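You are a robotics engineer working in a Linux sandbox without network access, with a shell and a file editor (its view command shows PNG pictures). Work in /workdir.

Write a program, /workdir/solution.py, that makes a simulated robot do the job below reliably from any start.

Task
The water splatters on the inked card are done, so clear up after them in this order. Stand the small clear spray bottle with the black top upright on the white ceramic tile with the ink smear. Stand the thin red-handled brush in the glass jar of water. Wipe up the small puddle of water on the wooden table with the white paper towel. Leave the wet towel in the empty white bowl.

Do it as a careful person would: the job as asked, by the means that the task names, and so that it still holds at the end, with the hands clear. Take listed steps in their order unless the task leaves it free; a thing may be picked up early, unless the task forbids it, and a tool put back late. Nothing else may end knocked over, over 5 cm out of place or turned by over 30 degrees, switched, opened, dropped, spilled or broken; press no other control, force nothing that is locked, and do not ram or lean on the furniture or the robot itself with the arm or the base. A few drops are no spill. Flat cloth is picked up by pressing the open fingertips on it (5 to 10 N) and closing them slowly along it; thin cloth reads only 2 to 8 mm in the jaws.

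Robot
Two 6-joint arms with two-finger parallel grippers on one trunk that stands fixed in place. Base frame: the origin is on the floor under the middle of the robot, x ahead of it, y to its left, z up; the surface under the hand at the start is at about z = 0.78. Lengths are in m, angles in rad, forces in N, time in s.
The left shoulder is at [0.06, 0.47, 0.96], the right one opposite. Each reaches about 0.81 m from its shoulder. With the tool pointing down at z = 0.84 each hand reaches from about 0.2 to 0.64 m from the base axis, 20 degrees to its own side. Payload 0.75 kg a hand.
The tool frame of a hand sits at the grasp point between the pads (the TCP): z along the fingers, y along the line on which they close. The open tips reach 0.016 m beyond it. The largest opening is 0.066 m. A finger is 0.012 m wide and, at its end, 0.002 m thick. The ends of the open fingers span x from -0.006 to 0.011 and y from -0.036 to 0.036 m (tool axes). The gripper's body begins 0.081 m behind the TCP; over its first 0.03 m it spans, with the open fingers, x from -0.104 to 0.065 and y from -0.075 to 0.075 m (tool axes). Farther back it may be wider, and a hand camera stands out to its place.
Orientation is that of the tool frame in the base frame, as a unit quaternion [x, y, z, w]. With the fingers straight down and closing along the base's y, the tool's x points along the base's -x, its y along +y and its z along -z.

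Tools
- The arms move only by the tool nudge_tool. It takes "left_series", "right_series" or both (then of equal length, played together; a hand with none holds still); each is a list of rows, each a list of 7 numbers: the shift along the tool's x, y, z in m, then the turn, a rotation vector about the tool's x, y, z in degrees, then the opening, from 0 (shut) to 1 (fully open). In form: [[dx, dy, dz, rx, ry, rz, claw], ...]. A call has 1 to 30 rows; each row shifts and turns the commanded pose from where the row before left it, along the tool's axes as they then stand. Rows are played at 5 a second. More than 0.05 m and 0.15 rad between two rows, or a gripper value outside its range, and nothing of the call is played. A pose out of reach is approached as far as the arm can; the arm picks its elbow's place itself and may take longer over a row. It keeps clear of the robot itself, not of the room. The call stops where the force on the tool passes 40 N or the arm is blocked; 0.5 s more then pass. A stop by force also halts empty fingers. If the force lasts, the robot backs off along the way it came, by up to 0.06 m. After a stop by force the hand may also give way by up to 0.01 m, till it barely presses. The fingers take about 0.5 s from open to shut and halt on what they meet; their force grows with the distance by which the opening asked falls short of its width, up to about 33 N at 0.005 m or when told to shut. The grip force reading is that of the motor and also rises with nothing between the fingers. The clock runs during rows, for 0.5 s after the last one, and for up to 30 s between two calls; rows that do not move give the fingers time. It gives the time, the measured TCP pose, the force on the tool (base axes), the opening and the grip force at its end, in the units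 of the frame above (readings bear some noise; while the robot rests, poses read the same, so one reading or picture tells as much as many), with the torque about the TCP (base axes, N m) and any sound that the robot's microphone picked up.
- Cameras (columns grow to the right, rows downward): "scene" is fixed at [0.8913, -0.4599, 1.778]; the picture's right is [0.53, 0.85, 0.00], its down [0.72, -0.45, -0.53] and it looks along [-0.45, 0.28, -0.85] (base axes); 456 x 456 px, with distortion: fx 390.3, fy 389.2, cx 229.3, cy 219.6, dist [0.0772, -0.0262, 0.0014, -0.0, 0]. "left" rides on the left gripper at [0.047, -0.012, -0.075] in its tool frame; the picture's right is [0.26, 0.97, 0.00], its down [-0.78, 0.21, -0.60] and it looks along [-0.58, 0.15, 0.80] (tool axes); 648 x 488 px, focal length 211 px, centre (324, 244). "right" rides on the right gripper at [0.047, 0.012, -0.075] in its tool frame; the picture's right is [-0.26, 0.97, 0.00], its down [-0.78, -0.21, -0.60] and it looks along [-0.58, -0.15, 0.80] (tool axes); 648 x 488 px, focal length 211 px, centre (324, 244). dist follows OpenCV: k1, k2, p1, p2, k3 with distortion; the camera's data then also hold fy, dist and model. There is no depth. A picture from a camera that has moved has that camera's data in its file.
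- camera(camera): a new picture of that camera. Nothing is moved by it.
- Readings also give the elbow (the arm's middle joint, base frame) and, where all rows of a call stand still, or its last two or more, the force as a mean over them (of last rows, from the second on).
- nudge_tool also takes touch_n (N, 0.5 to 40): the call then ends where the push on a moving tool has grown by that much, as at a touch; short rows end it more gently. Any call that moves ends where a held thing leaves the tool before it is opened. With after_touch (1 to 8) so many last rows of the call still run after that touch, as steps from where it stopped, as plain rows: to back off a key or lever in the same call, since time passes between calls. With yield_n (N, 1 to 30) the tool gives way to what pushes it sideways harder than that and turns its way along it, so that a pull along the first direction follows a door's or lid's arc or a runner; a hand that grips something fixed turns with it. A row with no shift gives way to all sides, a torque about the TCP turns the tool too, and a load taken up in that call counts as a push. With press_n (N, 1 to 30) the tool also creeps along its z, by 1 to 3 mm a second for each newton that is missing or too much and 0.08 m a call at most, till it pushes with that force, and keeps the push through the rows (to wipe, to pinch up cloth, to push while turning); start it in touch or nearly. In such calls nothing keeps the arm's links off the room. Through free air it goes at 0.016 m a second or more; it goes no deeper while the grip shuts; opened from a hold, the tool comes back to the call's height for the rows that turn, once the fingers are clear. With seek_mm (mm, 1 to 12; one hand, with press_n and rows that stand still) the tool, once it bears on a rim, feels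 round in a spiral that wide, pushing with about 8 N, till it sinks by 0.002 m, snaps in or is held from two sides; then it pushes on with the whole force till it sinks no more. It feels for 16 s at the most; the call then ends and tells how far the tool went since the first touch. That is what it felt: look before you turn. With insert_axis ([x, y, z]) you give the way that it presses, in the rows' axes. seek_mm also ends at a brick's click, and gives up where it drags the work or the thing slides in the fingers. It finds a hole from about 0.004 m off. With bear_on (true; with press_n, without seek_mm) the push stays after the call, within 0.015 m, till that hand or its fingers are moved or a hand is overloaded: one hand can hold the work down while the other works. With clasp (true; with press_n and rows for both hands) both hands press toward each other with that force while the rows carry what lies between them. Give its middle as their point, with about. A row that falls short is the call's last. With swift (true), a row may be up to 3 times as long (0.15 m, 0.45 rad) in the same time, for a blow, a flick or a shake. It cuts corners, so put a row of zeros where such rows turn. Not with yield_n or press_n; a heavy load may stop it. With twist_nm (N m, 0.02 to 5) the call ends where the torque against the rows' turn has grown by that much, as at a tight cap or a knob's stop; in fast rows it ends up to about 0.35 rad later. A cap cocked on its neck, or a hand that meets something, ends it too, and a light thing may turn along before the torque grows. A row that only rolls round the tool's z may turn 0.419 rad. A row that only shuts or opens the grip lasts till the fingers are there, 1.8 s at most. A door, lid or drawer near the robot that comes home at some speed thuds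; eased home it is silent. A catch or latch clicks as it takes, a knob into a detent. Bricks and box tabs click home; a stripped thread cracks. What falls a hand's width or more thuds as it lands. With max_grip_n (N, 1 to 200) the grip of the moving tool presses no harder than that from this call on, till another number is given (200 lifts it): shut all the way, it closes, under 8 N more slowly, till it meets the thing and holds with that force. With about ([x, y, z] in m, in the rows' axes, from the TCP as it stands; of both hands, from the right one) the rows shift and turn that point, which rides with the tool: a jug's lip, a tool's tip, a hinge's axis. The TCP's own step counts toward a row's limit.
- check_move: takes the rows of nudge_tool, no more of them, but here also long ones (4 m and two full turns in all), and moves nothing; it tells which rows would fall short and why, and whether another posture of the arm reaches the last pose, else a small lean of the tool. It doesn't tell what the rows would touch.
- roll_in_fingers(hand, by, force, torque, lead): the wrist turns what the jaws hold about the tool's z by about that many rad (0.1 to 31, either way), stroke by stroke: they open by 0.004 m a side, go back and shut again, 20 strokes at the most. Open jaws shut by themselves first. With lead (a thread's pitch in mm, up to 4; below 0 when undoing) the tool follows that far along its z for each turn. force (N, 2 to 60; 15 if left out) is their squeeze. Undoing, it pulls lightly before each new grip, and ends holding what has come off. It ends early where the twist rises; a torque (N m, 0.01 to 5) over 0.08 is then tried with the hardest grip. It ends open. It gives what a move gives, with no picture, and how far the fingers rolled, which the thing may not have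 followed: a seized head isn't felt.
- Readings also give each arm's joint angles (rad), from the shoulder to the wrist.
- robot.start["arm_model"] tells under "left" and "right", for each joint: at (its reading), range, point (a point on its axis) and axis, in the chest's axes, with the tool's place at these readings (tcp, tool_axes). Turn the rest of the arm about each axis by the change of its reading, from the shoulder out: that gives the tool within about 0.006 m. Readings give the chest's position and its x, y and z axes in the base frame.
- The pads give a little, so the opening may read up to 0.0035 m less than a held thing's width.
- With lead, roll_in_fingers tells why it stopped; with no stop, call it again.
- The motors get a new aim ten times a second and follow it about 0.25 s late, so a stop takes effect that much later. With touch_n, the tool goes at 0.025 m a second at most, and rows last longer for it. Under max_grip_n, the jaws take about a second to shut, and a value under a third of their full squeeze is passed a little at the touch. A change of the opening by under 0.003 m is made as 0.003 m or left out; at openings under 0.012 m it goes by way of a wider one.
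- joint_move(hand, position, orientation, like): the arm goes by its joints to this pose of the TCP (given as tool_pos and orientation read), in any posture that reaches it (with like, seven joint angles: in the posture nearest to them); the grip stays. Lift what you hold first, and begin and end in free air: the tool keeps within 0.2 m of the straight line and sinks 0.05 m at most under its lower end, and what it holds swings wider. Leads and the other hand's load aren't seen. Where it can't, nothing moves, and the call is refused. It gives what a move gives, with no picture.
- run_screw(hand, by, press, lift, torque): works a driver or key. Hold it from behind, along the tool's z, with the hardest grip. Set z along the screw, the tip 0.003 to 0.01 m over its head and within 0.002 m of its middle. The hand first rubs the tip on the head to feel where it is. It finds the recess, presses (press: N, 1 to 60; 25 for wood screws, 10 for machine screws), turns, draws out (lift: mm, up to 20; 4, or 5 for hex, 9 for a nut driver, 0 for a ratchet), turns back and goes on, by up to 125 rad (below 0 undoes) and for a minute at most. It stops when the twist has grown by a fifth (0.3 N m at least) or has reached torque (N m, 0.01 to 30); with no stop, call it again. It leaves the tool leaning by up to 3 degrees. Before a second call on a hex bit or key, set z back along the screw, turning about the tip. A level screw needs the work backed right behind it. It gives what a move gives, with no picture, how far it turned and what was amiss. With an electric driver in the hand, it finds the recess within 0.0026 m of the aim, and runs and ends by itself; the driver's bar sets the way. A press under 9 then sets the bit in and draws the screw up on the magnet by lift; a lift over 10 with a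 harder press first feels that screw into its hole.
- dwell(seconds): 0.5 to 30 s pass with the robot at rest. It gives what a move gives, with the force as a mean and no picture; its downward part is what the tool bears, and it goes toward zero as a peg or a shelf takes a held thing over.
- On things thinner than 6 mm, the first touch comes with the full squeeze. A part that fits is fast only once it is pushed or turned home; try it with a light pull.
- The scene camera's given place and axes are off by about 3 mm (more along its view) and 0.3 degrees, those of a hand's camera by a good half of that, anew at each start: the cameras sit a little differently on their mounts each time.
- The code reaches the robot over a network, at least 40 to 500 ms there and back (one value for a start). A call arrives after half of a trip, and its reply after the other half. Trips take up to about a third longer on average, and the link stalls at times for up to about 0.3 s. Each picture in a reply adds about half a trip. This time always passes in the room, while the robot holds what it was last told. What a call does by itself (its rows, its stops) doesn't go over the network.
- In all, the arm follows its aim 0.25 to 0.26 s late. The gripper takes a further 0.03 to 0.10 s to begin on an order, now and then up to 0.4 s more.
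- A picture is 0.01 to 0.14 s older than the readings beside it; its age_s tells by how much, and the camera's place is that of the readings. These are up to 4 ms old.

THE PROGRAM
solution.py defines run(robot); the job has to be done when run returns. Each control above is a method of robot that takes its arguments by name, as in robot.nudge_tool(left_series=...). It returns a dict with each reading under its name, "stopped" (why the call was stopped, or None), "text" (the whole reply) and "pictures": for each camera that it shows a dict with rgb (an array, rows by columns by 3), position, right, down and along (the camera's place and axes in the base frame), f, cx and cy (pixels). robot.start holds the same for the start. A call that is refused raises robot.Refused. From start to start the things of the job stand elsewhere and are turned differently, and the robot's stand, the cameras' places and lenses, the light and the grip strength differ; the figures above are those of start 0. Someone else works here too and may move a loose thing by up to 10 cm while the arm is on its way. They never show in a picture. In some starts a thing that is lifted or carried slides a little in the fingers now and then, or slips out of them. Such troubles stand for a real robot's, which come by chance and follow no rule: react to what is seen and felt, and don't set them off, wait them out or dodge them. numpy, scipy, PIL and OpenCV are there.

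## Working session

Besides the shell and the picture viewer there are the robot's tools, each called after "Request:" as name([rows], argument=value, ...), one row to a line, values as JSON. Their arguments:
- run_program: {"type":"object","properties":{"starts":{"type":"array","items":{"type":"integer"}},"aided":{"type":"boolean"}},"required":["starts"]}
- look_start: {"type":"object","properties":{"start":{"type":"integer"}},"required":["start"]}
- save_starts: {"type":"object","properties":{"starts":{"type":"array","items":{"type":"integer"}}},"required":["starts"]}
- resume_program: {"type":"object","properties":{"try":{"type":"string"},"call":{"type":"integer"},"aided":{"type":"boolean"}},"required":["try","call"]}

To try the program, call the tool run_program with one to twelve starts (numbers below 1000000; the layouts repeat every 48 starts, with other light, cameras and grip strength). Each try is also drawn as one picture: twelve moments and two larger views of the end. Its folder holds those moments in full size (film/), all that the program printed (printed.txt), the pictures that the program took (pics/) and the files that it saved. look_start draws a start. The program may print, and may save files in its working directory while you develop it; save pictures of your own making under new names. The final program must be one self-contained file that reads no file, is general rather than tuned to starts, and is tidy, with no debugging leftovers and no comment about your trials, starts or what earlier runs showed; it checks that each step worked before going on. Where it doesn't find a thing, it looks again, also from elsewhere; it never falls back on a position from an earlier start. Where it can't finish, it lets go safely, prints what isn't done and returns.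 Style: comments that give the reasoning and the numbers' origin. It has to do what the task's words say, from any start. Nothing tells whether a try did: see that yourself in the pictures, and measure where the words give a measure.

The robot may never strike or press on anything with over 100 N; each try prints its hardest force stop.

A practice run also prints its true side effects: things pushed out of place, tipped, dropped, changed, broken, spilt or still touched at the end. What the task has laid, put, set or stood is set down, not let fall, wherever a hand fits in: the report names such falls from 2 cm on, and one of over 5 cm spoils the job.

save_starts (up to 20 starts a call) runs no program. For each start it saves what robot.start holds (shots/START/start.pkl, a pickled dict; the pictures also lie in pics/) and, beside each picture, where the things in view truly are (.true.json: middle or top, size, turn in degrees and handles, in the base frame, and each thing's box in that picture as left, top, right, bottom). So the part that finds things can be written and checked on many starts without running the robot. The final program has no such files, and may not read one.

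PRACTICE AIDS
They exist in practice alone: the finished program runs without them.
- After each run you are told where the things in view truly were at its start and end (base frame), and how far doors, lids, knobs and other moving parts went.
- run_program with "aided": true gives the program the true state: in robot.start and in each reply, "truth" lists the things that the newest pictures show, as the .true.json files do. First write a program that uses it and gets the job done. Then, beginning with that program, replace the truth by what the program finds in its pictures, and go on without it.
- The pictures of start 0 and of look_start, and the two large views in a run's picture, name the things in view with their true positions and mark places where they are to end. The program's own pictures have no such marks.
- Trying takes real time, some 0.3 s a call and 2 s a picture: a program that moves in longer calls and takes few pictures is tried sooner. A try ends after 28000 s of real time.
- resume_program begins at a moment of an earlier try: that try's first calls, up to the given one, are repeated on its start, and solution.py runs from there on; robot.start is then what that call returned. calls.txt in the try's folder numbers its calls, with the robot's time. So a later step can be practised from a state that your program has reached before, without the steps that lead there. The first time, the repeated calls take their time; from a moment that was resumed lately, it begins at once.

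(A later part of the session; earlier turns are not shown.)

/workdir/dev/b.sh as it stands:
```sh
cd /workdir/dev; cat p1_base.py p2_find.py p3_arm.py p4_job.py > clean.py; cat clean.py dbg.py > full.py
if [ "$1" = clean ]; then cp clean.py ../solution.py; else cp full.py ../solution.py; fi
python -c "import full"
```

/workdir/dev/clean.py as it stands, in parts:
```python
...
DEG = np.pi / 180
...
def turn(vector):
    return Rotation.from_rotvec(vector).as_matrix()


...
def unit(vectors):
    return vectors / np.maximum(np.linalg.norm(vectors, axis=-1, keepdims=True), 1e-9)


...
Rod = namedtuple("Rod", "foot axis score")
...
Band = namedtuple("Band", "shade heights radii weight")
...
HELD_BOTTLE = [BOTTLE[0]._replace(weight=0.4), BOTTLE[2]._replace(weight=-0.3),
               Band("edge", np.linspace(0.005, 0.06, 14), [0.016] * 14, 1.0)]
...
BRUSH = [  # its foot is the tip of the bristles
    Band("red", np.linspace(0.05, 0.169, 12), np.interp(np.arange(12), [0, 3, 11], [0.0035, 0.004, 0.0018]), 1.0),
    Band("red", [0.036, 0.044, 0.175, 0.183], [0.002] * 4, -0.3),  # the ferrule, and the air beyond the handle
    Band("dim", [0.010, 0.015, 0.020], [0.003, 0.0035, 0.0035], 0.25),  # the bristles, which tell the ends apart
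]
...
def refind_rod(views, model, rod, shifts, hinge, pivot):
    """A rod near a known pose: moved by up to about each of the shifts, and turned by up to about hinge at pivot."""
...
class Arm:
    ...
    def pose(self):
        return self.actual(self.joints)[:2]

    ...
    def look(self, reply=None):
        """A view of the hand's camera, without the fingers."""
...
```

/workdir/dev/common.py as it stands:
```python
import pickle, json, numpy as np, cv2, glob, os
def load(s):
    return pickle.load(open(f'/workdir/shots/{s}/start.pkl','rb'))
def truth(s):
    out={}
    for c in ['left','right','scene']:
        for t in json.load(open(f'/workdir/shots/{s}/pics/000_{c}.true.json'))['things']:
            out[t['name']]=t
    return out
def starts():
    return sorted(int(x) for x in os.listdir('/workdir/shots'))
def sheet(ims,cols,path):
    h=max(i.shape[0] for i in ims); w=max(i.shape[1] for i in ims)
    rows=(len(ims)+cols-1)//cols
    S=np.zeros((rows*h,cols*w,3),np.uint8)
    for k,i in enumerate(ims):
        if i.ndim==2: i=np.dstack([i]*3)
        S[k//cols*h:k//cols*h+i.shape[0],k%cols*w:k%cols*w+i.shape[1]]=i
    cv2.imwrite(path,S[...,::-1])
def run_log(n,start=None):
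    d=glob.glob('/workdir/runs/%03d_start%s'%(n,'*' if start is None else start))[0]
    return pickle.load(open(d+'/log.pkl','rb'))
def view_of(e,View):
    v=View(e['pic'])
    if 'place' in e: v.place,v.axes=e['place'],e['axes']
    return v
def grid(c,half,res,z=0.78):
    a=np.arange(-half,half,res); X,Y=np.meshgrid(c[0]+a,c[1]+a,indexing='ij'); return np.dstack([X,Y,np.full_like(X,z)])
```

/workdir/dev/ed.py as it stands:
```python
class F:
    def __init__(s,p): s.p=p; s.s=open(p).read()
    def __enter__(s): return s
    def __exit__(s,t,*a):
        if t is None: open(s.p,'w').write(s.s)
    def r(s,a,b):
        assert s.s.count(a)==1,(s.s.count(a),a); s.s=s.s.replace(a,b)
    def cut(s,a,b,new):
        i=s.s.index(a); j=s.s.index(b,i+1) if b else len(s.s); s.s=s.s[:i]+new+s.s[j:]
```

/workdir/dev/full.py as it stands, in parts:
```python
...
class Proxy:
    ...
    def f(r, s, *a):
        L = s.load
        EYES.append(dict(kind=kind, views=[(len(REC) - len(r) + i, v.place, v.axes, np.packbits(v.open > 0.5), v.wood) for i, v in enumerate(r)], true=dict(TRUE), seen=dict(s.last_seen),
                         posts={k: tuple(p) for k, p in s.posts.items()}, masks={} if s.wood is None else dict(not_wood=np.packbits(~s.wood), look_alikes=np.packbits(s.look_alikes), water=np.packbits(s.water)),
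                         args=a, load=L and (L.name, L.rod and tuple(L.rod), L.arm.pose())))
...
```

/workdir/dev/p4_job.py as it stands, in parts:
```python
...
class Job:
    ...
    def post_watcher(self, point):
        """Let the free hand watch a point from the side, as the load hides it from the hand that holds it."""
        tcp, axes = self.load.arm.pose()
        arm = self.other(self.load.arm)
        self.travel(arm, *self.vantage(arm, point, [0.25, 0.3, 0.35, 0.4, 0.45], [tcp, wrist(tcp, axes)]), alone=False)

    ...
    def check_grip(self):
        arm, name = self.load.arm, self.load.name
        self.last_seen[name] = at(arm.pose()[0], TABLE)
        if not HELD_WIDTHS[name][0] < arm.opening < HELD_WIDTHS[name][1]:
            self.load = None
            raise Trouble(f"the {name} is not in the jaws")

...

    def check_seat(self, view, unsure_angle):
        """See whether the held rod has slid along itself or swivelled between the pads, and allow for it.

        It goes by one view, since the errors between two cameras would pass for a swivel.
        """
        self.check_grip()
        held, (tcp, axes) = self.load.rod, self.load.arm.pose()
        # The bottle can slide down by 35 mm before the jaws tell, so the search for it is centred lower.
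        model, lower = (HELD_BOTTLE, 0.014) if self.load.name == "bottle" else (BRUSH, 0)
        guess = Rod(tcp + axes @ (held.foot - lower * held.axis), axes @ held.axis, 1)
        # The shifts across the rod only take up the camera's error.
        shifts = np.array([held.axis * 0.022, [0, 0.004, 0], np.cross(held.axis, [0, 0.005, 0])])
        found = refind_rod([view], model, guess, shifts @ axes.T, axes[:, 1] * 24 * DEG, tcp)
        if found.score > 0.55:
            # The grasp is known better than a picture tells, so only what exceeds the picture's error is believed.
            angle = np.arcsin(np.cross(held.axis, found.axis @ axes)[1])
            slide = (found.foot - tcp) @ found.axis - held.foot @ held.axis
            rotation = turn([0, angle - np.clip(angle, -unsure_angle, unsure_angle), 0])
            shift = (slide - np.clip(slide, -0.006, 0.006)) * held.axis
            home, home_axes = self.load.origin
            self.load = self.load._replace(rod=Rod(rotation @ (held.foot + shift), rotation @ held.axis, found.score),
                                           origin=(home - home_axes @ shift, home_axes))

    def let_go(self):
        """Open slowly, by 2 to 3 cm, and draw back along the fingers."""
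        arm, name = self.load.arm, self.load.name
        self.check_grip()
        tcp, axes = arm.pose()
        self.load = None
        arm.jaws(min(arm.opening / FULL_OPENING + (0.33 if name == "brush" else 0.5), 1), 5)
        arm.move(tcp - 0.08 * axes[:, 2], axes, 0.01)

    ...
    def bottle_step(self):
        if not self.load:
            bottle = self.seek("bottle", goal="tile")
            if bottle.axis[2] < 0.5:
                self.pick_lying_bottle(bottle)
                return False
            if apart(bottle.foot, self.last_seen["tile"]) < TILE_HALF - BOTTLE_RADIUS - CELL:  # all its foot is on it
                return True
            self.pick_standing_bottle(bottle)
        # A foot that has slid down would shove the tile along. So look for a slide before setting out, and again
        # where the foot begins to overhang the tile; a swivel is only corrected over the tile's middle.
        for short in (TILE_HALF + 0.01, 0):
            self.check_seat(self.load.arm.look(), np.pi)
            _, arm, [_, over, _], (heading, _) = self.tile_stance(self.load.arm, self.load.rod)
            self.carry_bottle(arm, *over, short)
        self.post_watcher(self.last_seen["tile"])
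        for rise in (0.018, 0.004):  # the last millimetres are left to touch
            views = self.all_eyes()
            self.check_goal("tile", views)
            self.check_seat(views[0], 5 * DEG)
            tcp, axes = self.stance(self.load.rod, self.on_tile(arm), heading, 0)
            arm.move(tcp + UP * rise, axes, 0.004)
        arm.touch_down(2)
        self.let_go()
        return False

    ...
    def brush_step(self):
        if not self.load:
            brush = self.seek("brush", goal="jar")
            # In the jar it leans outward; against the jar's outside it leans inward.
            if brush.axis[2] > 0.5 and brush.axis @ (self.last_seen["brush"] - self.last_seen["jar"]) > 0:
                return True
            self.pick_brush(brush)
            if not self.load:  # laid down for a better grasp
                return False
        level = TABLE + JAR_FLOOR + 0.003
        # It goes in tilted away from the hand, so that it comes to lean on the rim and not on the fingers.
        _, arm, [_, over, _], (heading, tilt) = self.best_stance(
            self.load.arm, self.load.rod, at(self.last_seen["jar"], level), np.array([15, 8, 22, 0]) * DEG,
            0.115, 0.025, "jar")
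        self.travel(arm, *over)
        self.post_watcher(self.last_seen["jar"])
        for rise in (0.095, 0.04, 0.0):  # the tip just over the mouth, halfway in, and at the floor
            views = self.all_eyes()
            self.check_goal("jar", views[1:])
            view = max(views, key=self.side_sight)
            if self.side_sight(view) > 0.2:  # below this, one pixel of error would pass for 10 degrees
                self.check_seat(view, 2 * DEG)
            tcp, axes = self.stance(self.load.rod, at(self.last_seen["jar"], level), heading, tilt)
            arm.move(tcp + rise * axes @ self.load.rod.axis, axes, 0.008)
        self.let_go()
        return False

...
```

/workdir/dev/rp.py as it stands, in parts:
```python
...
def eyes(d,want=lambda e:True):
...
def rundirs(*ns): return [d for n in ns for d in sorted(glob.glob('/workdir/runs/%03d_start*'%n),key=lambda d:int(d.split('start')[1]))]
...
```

View /workdir/dev/a.png

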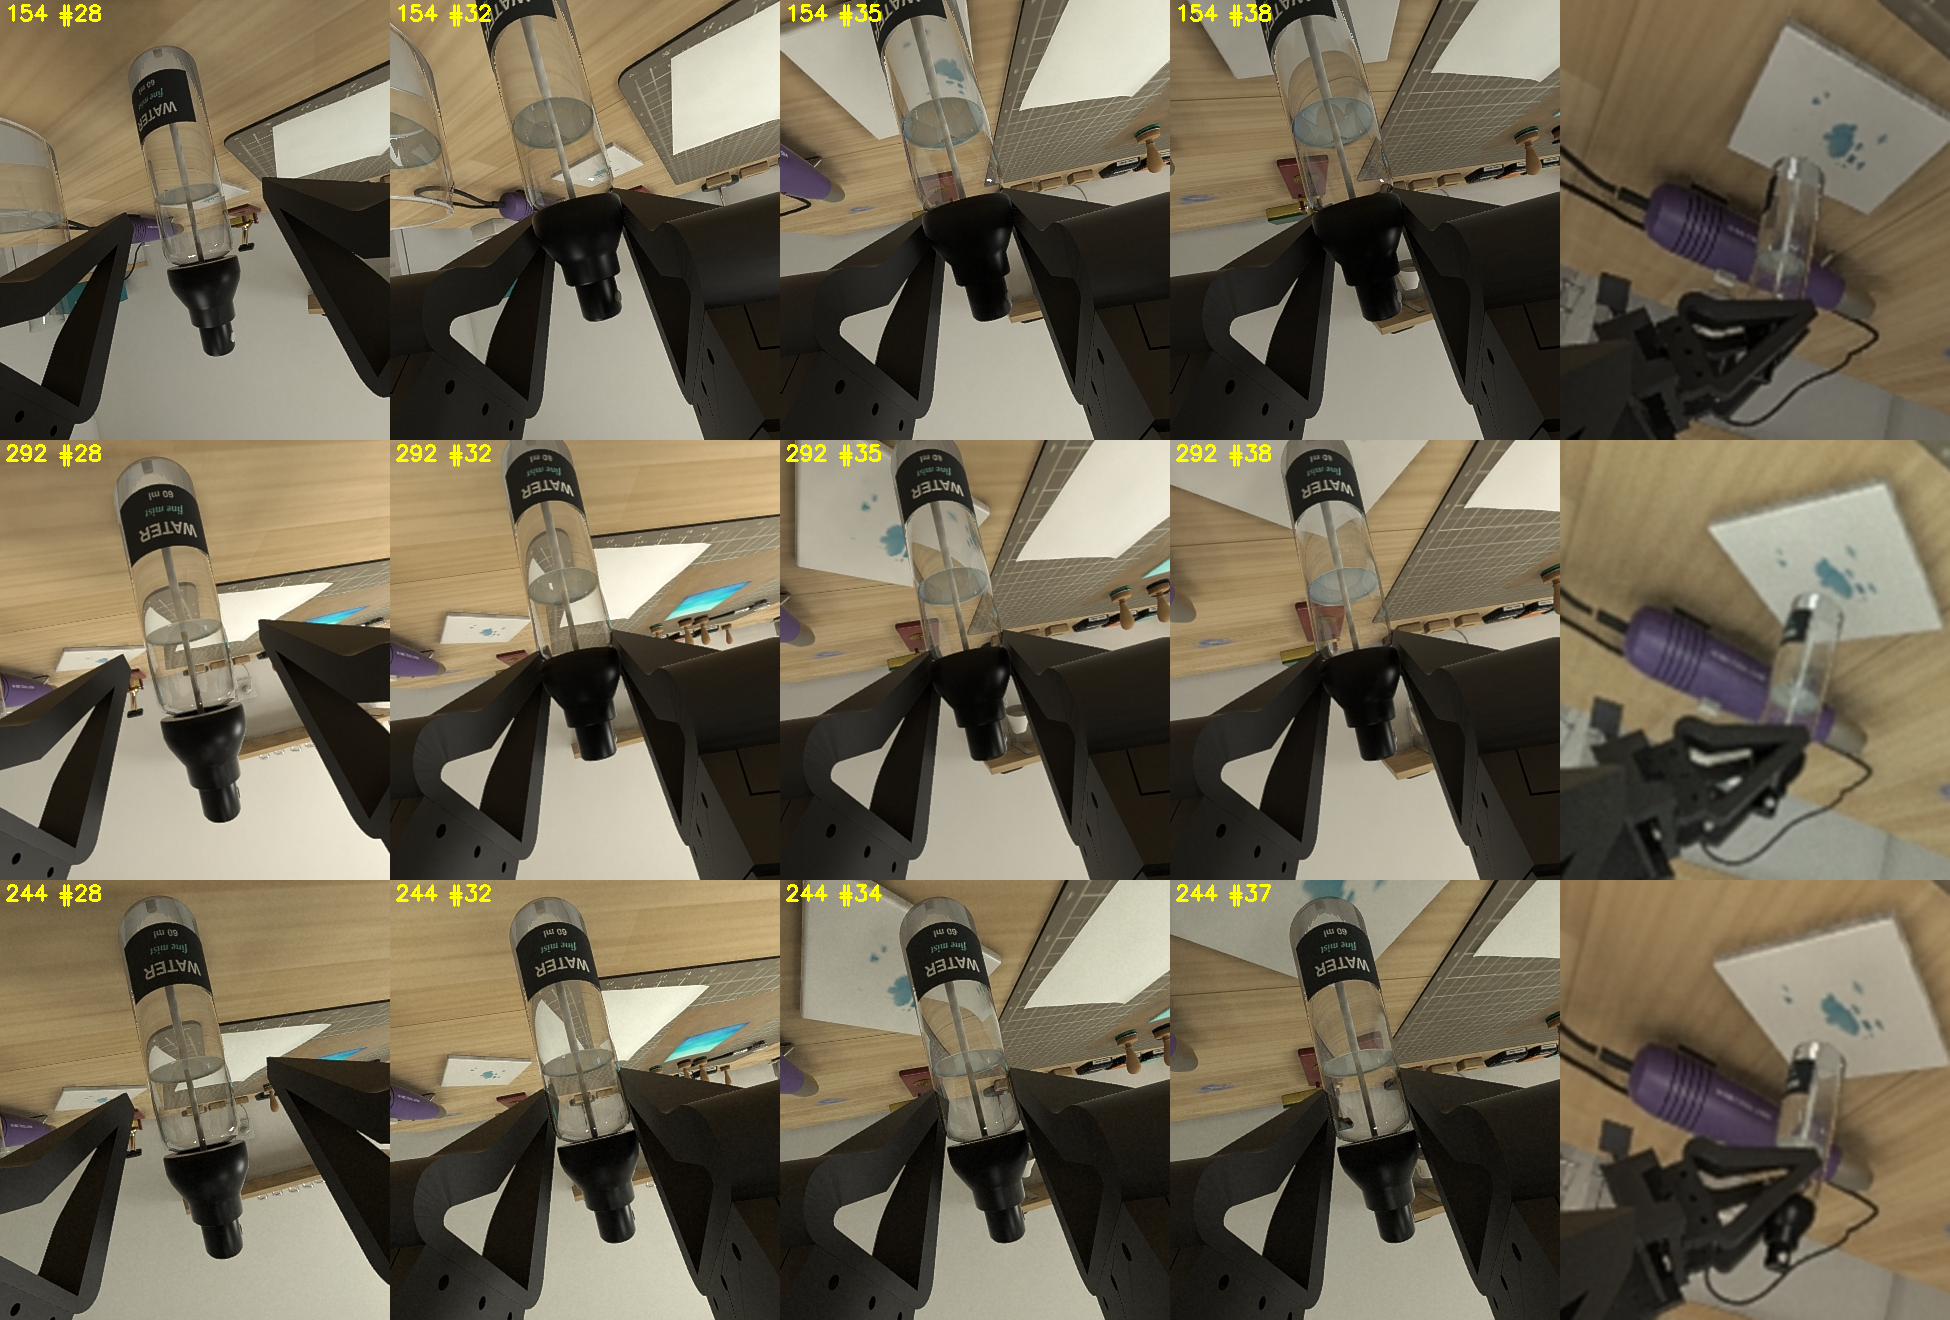

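```bash
cd /workdir/dev; cat > s8.py <<'EOF'
from rp import *
def meas(view,held,tcp,axes,model=HELD_BOTTLE,wide=1):
    shifts = np.array([held.axis * 0.022, [0, 0.004, 0], np.cross(held.axis, [0, 0.005*wide, 0])])
    rod=Rod(tcp+axes@(held.foot-0.014*held.axis),axes@held.axis,1)
    with contextlib.redirect_stdout(io.StringIO()): f=refind_rod([view],model,rod,shifts@axes.T,axes[:,1]*24*DEG,tcp)
    return f,np.arcsin(np.cross(held.axis, f.axis @ axes)[1])/DEG,((f.foot - tcp) @ f.axis - held.foot @ held.axis)*1e3
E=[Band("edge", np.linspace(0.005, 0.06, 14), [0.016] * 14, 1.0)]
for d in rundirs(27,26,25,24):
    for k,e in enumerate(eyes(d,lambda e:e['kind']=='eyes' and e['load'][0]=='bottle')):
        if k: break
        held=Rod(*e['load'][1]); tcp,axes=e['load'][2]; v=e['views']
        r=[meas(x,held,tcp,axes) for x in v]
        print(d.split('/')[-1],' | '.join('side %.2f %.2f a%5.1f s%5.1f'%(abs(unit(tcp-x.place)@axes[:,1]),a[0].score,a[1],a[2]) for a,x in zip(r,v)))
EOF
python s8.py
```

```text
027_start154 side 0.14 0.81 a-29.2 s -6.0 | side 0.94 0.46 a -7.6 s 11.4 | side 0.60 0.59 a 22.7 s-37.7
027_start210 side 0.15 0.99 a  7.2 s  2.6 | side 0.90 0.75 a -2.3 s -3.8 | side 0.25 0.15 a 12.8 s-40.5
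027_start244 side 0.15 0.96 a -1.6 s -2.0 | side 0.92 0.87 a -0.2 s -1.6 | side 0.63 0.46 a 26.6 s-24.6
027_start256 side 0.15 0.90 a -4.3 s  2.1 | side 0.92 0.72 a-18.2 s  2.0 | side 0.63 0.56 a-31.2 s  6.1
027_start262 side 0.14 0.93 a  4.8 s  0.4 | side 0.93 0.84 a  0.1 s -8.4 | side 0.45 0.84 a -9.0 s-25.6
027_start268 side 0.15 0.97 a  2.0 s  0.6 | side 0.94 0.81 a -1.2 s  5.3 | side 0.73 0.49 a -0.6 s  6.6
027_start274 side 0.15 0.98 a  2.5 s -1.3 | side 0.89 0.72 a-23.7 s -8.0 | side 0.75 0.60 a -2.0 s 14.7
027_start280 side 0.16 0.85 a  3.8 s  2.9 | side 0.84 0.62 a-14.7 s  5.3 | side 0.08 1.16 a 20.2 s 12.4
027_start286 side 0.15 0.85 a -3.3 s  2.1 | side 0.91 0.90 a -3.4 s  1.4 | side 0.52 0.00 a  2.8 s-42.9
027_start292 side 0.16 1.02 a -0.9 s -5.9 | side 0.93 0.53 a  6.7 s 14.5 | side 0.57 0.60 a  6.4 s-39.5
027_start298 side 0.15 1.00 a  2.9 s -3.9 | side 0.92 0.72 a  2.1 s -0.7 | side 0.58 0.55 a-31.2 s -6.6
027_start304 side 0.13 0.89 a  6.2 s  2.4 | side 0.92 0.75 a-20.7 s  0.9 | side 0.70 0.55 a  1.1 s 14.5
026_start213 side 0.14 0.88 a -2.8 s  1.0 | side 0.93 0.90 a -0.3 s  7.7 | side 0.64 0.86 a  0.4 s  2.9
026_start215 side 0.14 0.92 a  2.8 s  1.5 | side 0.84 0.68 a  5.0 s-12.1 | side 0.37 0.84 a -2.5 s-21.9
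026_start221 side 0.15 0.97 a -3.9 s -1.3 | side 0.89 0.79 a -0.6 s -3.8 | side 0.52 0.57 a -1.6 s-27.5
026_start223 side 0.14 0.97 a -3.8 s  1.8 | side 0.84 0.80 a 12.6 s-10.2 | side 0.68 0.66 a  1.1 s  3.1
026_start224 side 0.14 0.88 a -2.5 s  5.0 | side 0.74 0.57 a 18.7 s-19.1 | side 0.79 0.63 a-21.9 s 10.3
026_start225 side 0.16 1.05 a  3.8 s  3.6 | side 0.86 0.75 a  5.7 s-10.0 | side 0.49 0.66 a -2.0 s-36.0
026_start232 side 0.16 0.95 a -7.0 s -1.0 | side 0.93 0.83 a -1.3 s -4.8 | side 0.54 0.68 a -8.4 s-33.1
026_start233 side 0.14 1.02 a -0.1 s -2.9 | side 0.85 0.85 a  2.1 s -8.6 | side 0.60 0.52 a -4.6 s-42.0
026_start236 side 0.15 0.94 a  1.0 s  5.2 | side 0.75 0.63 a 28.2 s-15.0 | side 0.63 0.49 a -4.7 s 14.2
026_start244 side 0.15 0.70 a 21.2 s-28.9 | side 0.92 0.55 a  8.9 s 11.2 | side 0.62 0.42 a 14.9 s 14.8
026_start246 side 0.13 0.81 a -2.8 s  1.8 | side 0.87 0.69 a -2.2 s 10.0 | side 0.63 0.49 a 16.4 s  6.1
026_start250 side 0.15 0.96 a -0.7 s-17.1 | side 0.89 0.71 a -2.9 s-15.1 | side 0.13 1.15 a 30.4 s  4.0
025_start163 side 0.15 1.00 a  0.3 s  2.5 | side 0.87 0.84 a -1.5 s -2.9 | side 0.57 0.57 a  9.2 s -6.3
025_start165 side 0.16 0.99 a -0.4 s -4.4 | side 0.93 0.89 a -0.8 s  1.9 | side 0.50 0.68 a-10.0 s-41.2
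025_start166 side 0.16 1.06 a  1.7 s  1.6 | side 0.94 0.80 a  0.6 s -2.4 | side 0.53 0.00 a 13.3 s-19.6
025_start168 side 0.15 0.92 a -1.7 s  0.4 | side 0.85 0.83 a -2.6 s -6.1 | side 0.41 0.98 a -9.8 s-22.7
025_start169 side 0.15 0.94 a  5.1 s  2.7 | side 0.89 0.79 a  0.2 s -2.7 | side 0.73 0.68 a  0.0 s 14.6
025_start170 side 0.16 0.99 a  2.1 s -0.2 | side 0.90 0.77 a  2.2 s -1.2 | side 0.68 0.44 a -9.8 s  3.3
025_start172 side 0.15 0.92 a  4.8 s -0.1 | side 0.95 0.83 a -1.8 s  6.1 | side 0.49 0.70 a  6.3 s-15.1
025_start173 side 0.16 0.96 a  1.8 s  4.0 | side 0.90 0.80 a -1.9 s -0.9 | side 0.44 0.79 a -1.1 s-32.2
025_start174 side 0.16 0.99 a  0.8 s  2.3 | side 0.91 0.94 a -0.6 s  3.1 | side 0.41 0.77 a-12.1 s-22.5
025_start175 side 0.13 0.98 a  2.5 s  5.2 | side 0.84 0.69 a  6.0 s -7.9 | side 0.25 0.96 a -6.1 s -1.3
025_start196 side 0.17 0.99 a -3.2 s -8.8 | side 0.93 0.61 a  6.3 s 14.1 | side 0.65 0.54 a 21.1 s 14.9
025_start202 side 0.16 0.98 a  3.5 s  1.0 | side 0.93 0.84 a  0.7 s  0.1 | side 0.19 0.94 a -3.5 s  8.1
024_start147 side 0.14 0.94 a  4.2 s  2.8 | side 0.89 0.85 a  0.2 s -1.7 | side 0.79 0.60 a  1.9 s -0.1
024_start148 side 0.16 1.00 a  4.6 s  4.5 | side 0.92 0.88 a -0.5 s -2.5 | side 0.50 0.51 a 13.1 s-29.3
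024_start150 side 0.14 0.81 a -6.2 s -1.9 | side 0.87 0.55 a -9.7 s 13.6 | side 0.32 0.92 a -2.8 s -2.6
024_start151 side 0.15 0.96 a  3.0 s  2.4 | side 0.88 0.78 a -1.7 s -2.8 | side 0.52 0.61 a -1.4 s-37.4
024_start153 side 0.14 0.84 a  1.7 s  4.0 | side 0.82 0.74 a -2.2 s  3.8 | side 0.42 0.85 a -3.2 s-42.3
024_start154 side 0.14 0.83 a  9.7 s-26.7 | side 0.93 0.57 a  5.1 s 14.0 | side 0.60 0.55 a 28.7 s-37.0
024_start156 side 0.16 0.86 a  7.9 s  0.8 | side 0.87 0.85 a  1.1 s-10.4 | side 0.50 0.71 a-14.2 s-12.2
024_start157 side 0.15 0.82 a -4.0 s -1.5 | side 0.90 0.53 a 12.1 s -0.2 | side 0.52 0.73 a -8.4 s 15.2
024_start159 side 0.15 0.94 a  3.0 s  1.2 | side 0.93 0.66 a 19.1 s -6.1 | side 0.59 0.79 a  5.2 s-14.8
024_start160 side 0.15 0.99 a -3.0 s  1.3 | side 0.93 0.68 a-19.1 s  3.7 | side 0.72 0.49 a -0.2 s 14.2
024_start162 side 0.16 0.94 a  0.5 s -3.6 | side 0.90 0.62 a 10.5 s -5.9 | side 0.01 0.80 a-12.7 s -8.4
024_start178 side 0.16 1.10 a  0.1 s -0.0 | side 0.88 0.84 a  2.7 s -4.6 | side 0.18 0.95 a -6.5 s-12.4
```

```bash
cd /workdir/dev; cat > e8.py <<'EOF'
from ed import F
with F('p4_job.py') as f:
    f.cut('''    def check_seat(self, view, unsure_angle):''','''    def let_go(self):''','''    def check_seat(self, view, may_swivel):
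        """See whether the held rod has slid along itself or swivelled between the pads, and allow for it.

        It goes by one view, since the errors between two cameras would pass for a swivel.
        """
        self.check_grip()
        held, (tcp, axes) = self.load.rod, self.load.arm.pose()
        # The bottle can slide down by 35 mm before the jaws tell, so the search for it is centred lower. Its own hand
        # sees it from behind, which tells its angle less well than the side view of the brush does.
        model, lower, unsure = (HELD_BOTTLE, 0.014, 5 * DEG) if self.load.name == "bottle" else (BRUSH, 0, 2 * DEG)
        guess = Rod(tcp + axes @ (held.foot - lower * held.axis), axes @ held.axis, 1)
        # The shifts across the rod and the small turn only take up the errors of camera and grasp.
        shifts = np.array([held.axis * 0.022, [0, 0.004, 0], np.cross(held.axis, [0, 0.005, 0])])
        found = refind_rod([view], model, guess, shifts @ axes.T, axes[:, 1] * (24 if may_swivel else 8) * DEG, tcp)
        if found.score > 0.55:
            # The grasp is known better than a picture tells, so only what exceeds the picture's error is believed.
            angle = np.arcsin(np.cross(held.axis, found.axis @ axes)[1]) if may_swivel else 0
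            slide = (found.foot - tcp) @ found.axis - held.foot @ held.axis
            rotation = turn([0, angle - np.clip(angle, -unsure, unsure), 0])
            shift = (slide - np.clip(slide, -0.006, 0.006)) * held.axis
            home, home_axes = self.load.origin
            self.load = self.load._replace(rod=Rod(rotation @ (held.foot + shift), rotation @ held.axis, found.score),
                                           origin=(home - home_axes @ shift, home_axes))

''')
    f.r("self.check_seat(self.load.arm.look(), np.pi)","self.check_seat(self.load.arm.look(), may_swivel=False)")
    f.r('''        self.post_watcher(self.last_seen["tile"])
''','''        self.post_watcher(self.last_seen["tile"])
        # Taken standing, it hangs plumb under the pads and can only slide; taken lying, its weight may swivel it too.
        taken_lying = (self.load.origin[1] @ self.load.rod.axis)[2] < 0.9
''')
    f.r("self.check_seat(views[0], 5 * DEG)","self.check_seat(views[0], may_swivel=taken_lying)")
    f.r("self.check_seat(view, 2 * DEG)","self.check_seat(view, may_swivel=True)")
    f.r('''        # where the foot begins to overhang the tile; a swivel is only corrected over the tile's middle.
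''','''        # where the foot begins to overhang the tile.
''')
EOF
python e8.py; sh b.sh; awk 'length>120' clean.py; cat > s8.py <<'EOF'
from rp import *
def meas(view,held,tcp,axes,model=HELD_BOTTLE,wide=1):
    shifts = np.array([held.axis * 0.022, [0, 0.004, 0], np.cross(held.axis, [0, 0.005*wide, 0])])
    rod=Rod(tcp+axes@(held.foot-0.014*held.axis),axes@held.axis,1)
    with contextlib.redirect_stdout(io.StringIO()): f=refind_rod([view],model,rod,shifts@axes.T,axes[:,1]*8*DEG,tcp)
    return f,np.arcsin(np.cross(held.axis, f.axis @ axes)[1])/DEG,((f.foot - tcp) @ f.axis+0.072)*1e3
out=[]
for d in rundirs(27,26,25,24):
    r=[meas(e['views'][0],Rod(*e['load'][1]),*e['load'][2]) for e in eyes(d,lambda e:e['kind']=='eyes' and e['load'][0]=='bottle')]
    out+=[a[2] for a in r]
    if any(abs(a[2])>7 or a[0].score<0.8 for a in r): print(d.split('/')[-1],' | '.join('%.2f a%5.1f s%5.1f'%(a[0].score,a[1],a[2]) for a in r))
print(len(out),np.percentile(out,[15,25,50,75,95,100]))
EOF
python s8.py
```

```text
027_start154 0.81 a 10.4 s-25.4 | 1.00 a  0.5 s  0.9 | 0.99 a  0.4 s  1.8
027_start292 1.02 a -0.9 s-23.2 | 1.01 a -1.1 s-23.2
026_start244 0.66 a  3.3 s-37.1 | 0.65 a  9.6 s-38.8 | 0.77 a  2.0 s-40.1
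026_start250 0.96 a -0.7 s-19.8 | 0.95 a -0.8 s-20.0
025_start196 0.99 a -3.3 s-11.6 | 0.99 a -3.5 s-11.6
024_start150 0.81 a -5.1 s -0.2 | 0.79 a -1.4 s -4.9
024_start154 0.83 a  4.6 s-33.4 | 0.81 a  2.5 s-33.0
024_start162 0.95 a  0.5 s -6.4 | 0.95 a -0.6 s -9.1
98 [-6.54  -4.037 -1.488 -0.216  2.122  4.393]
```

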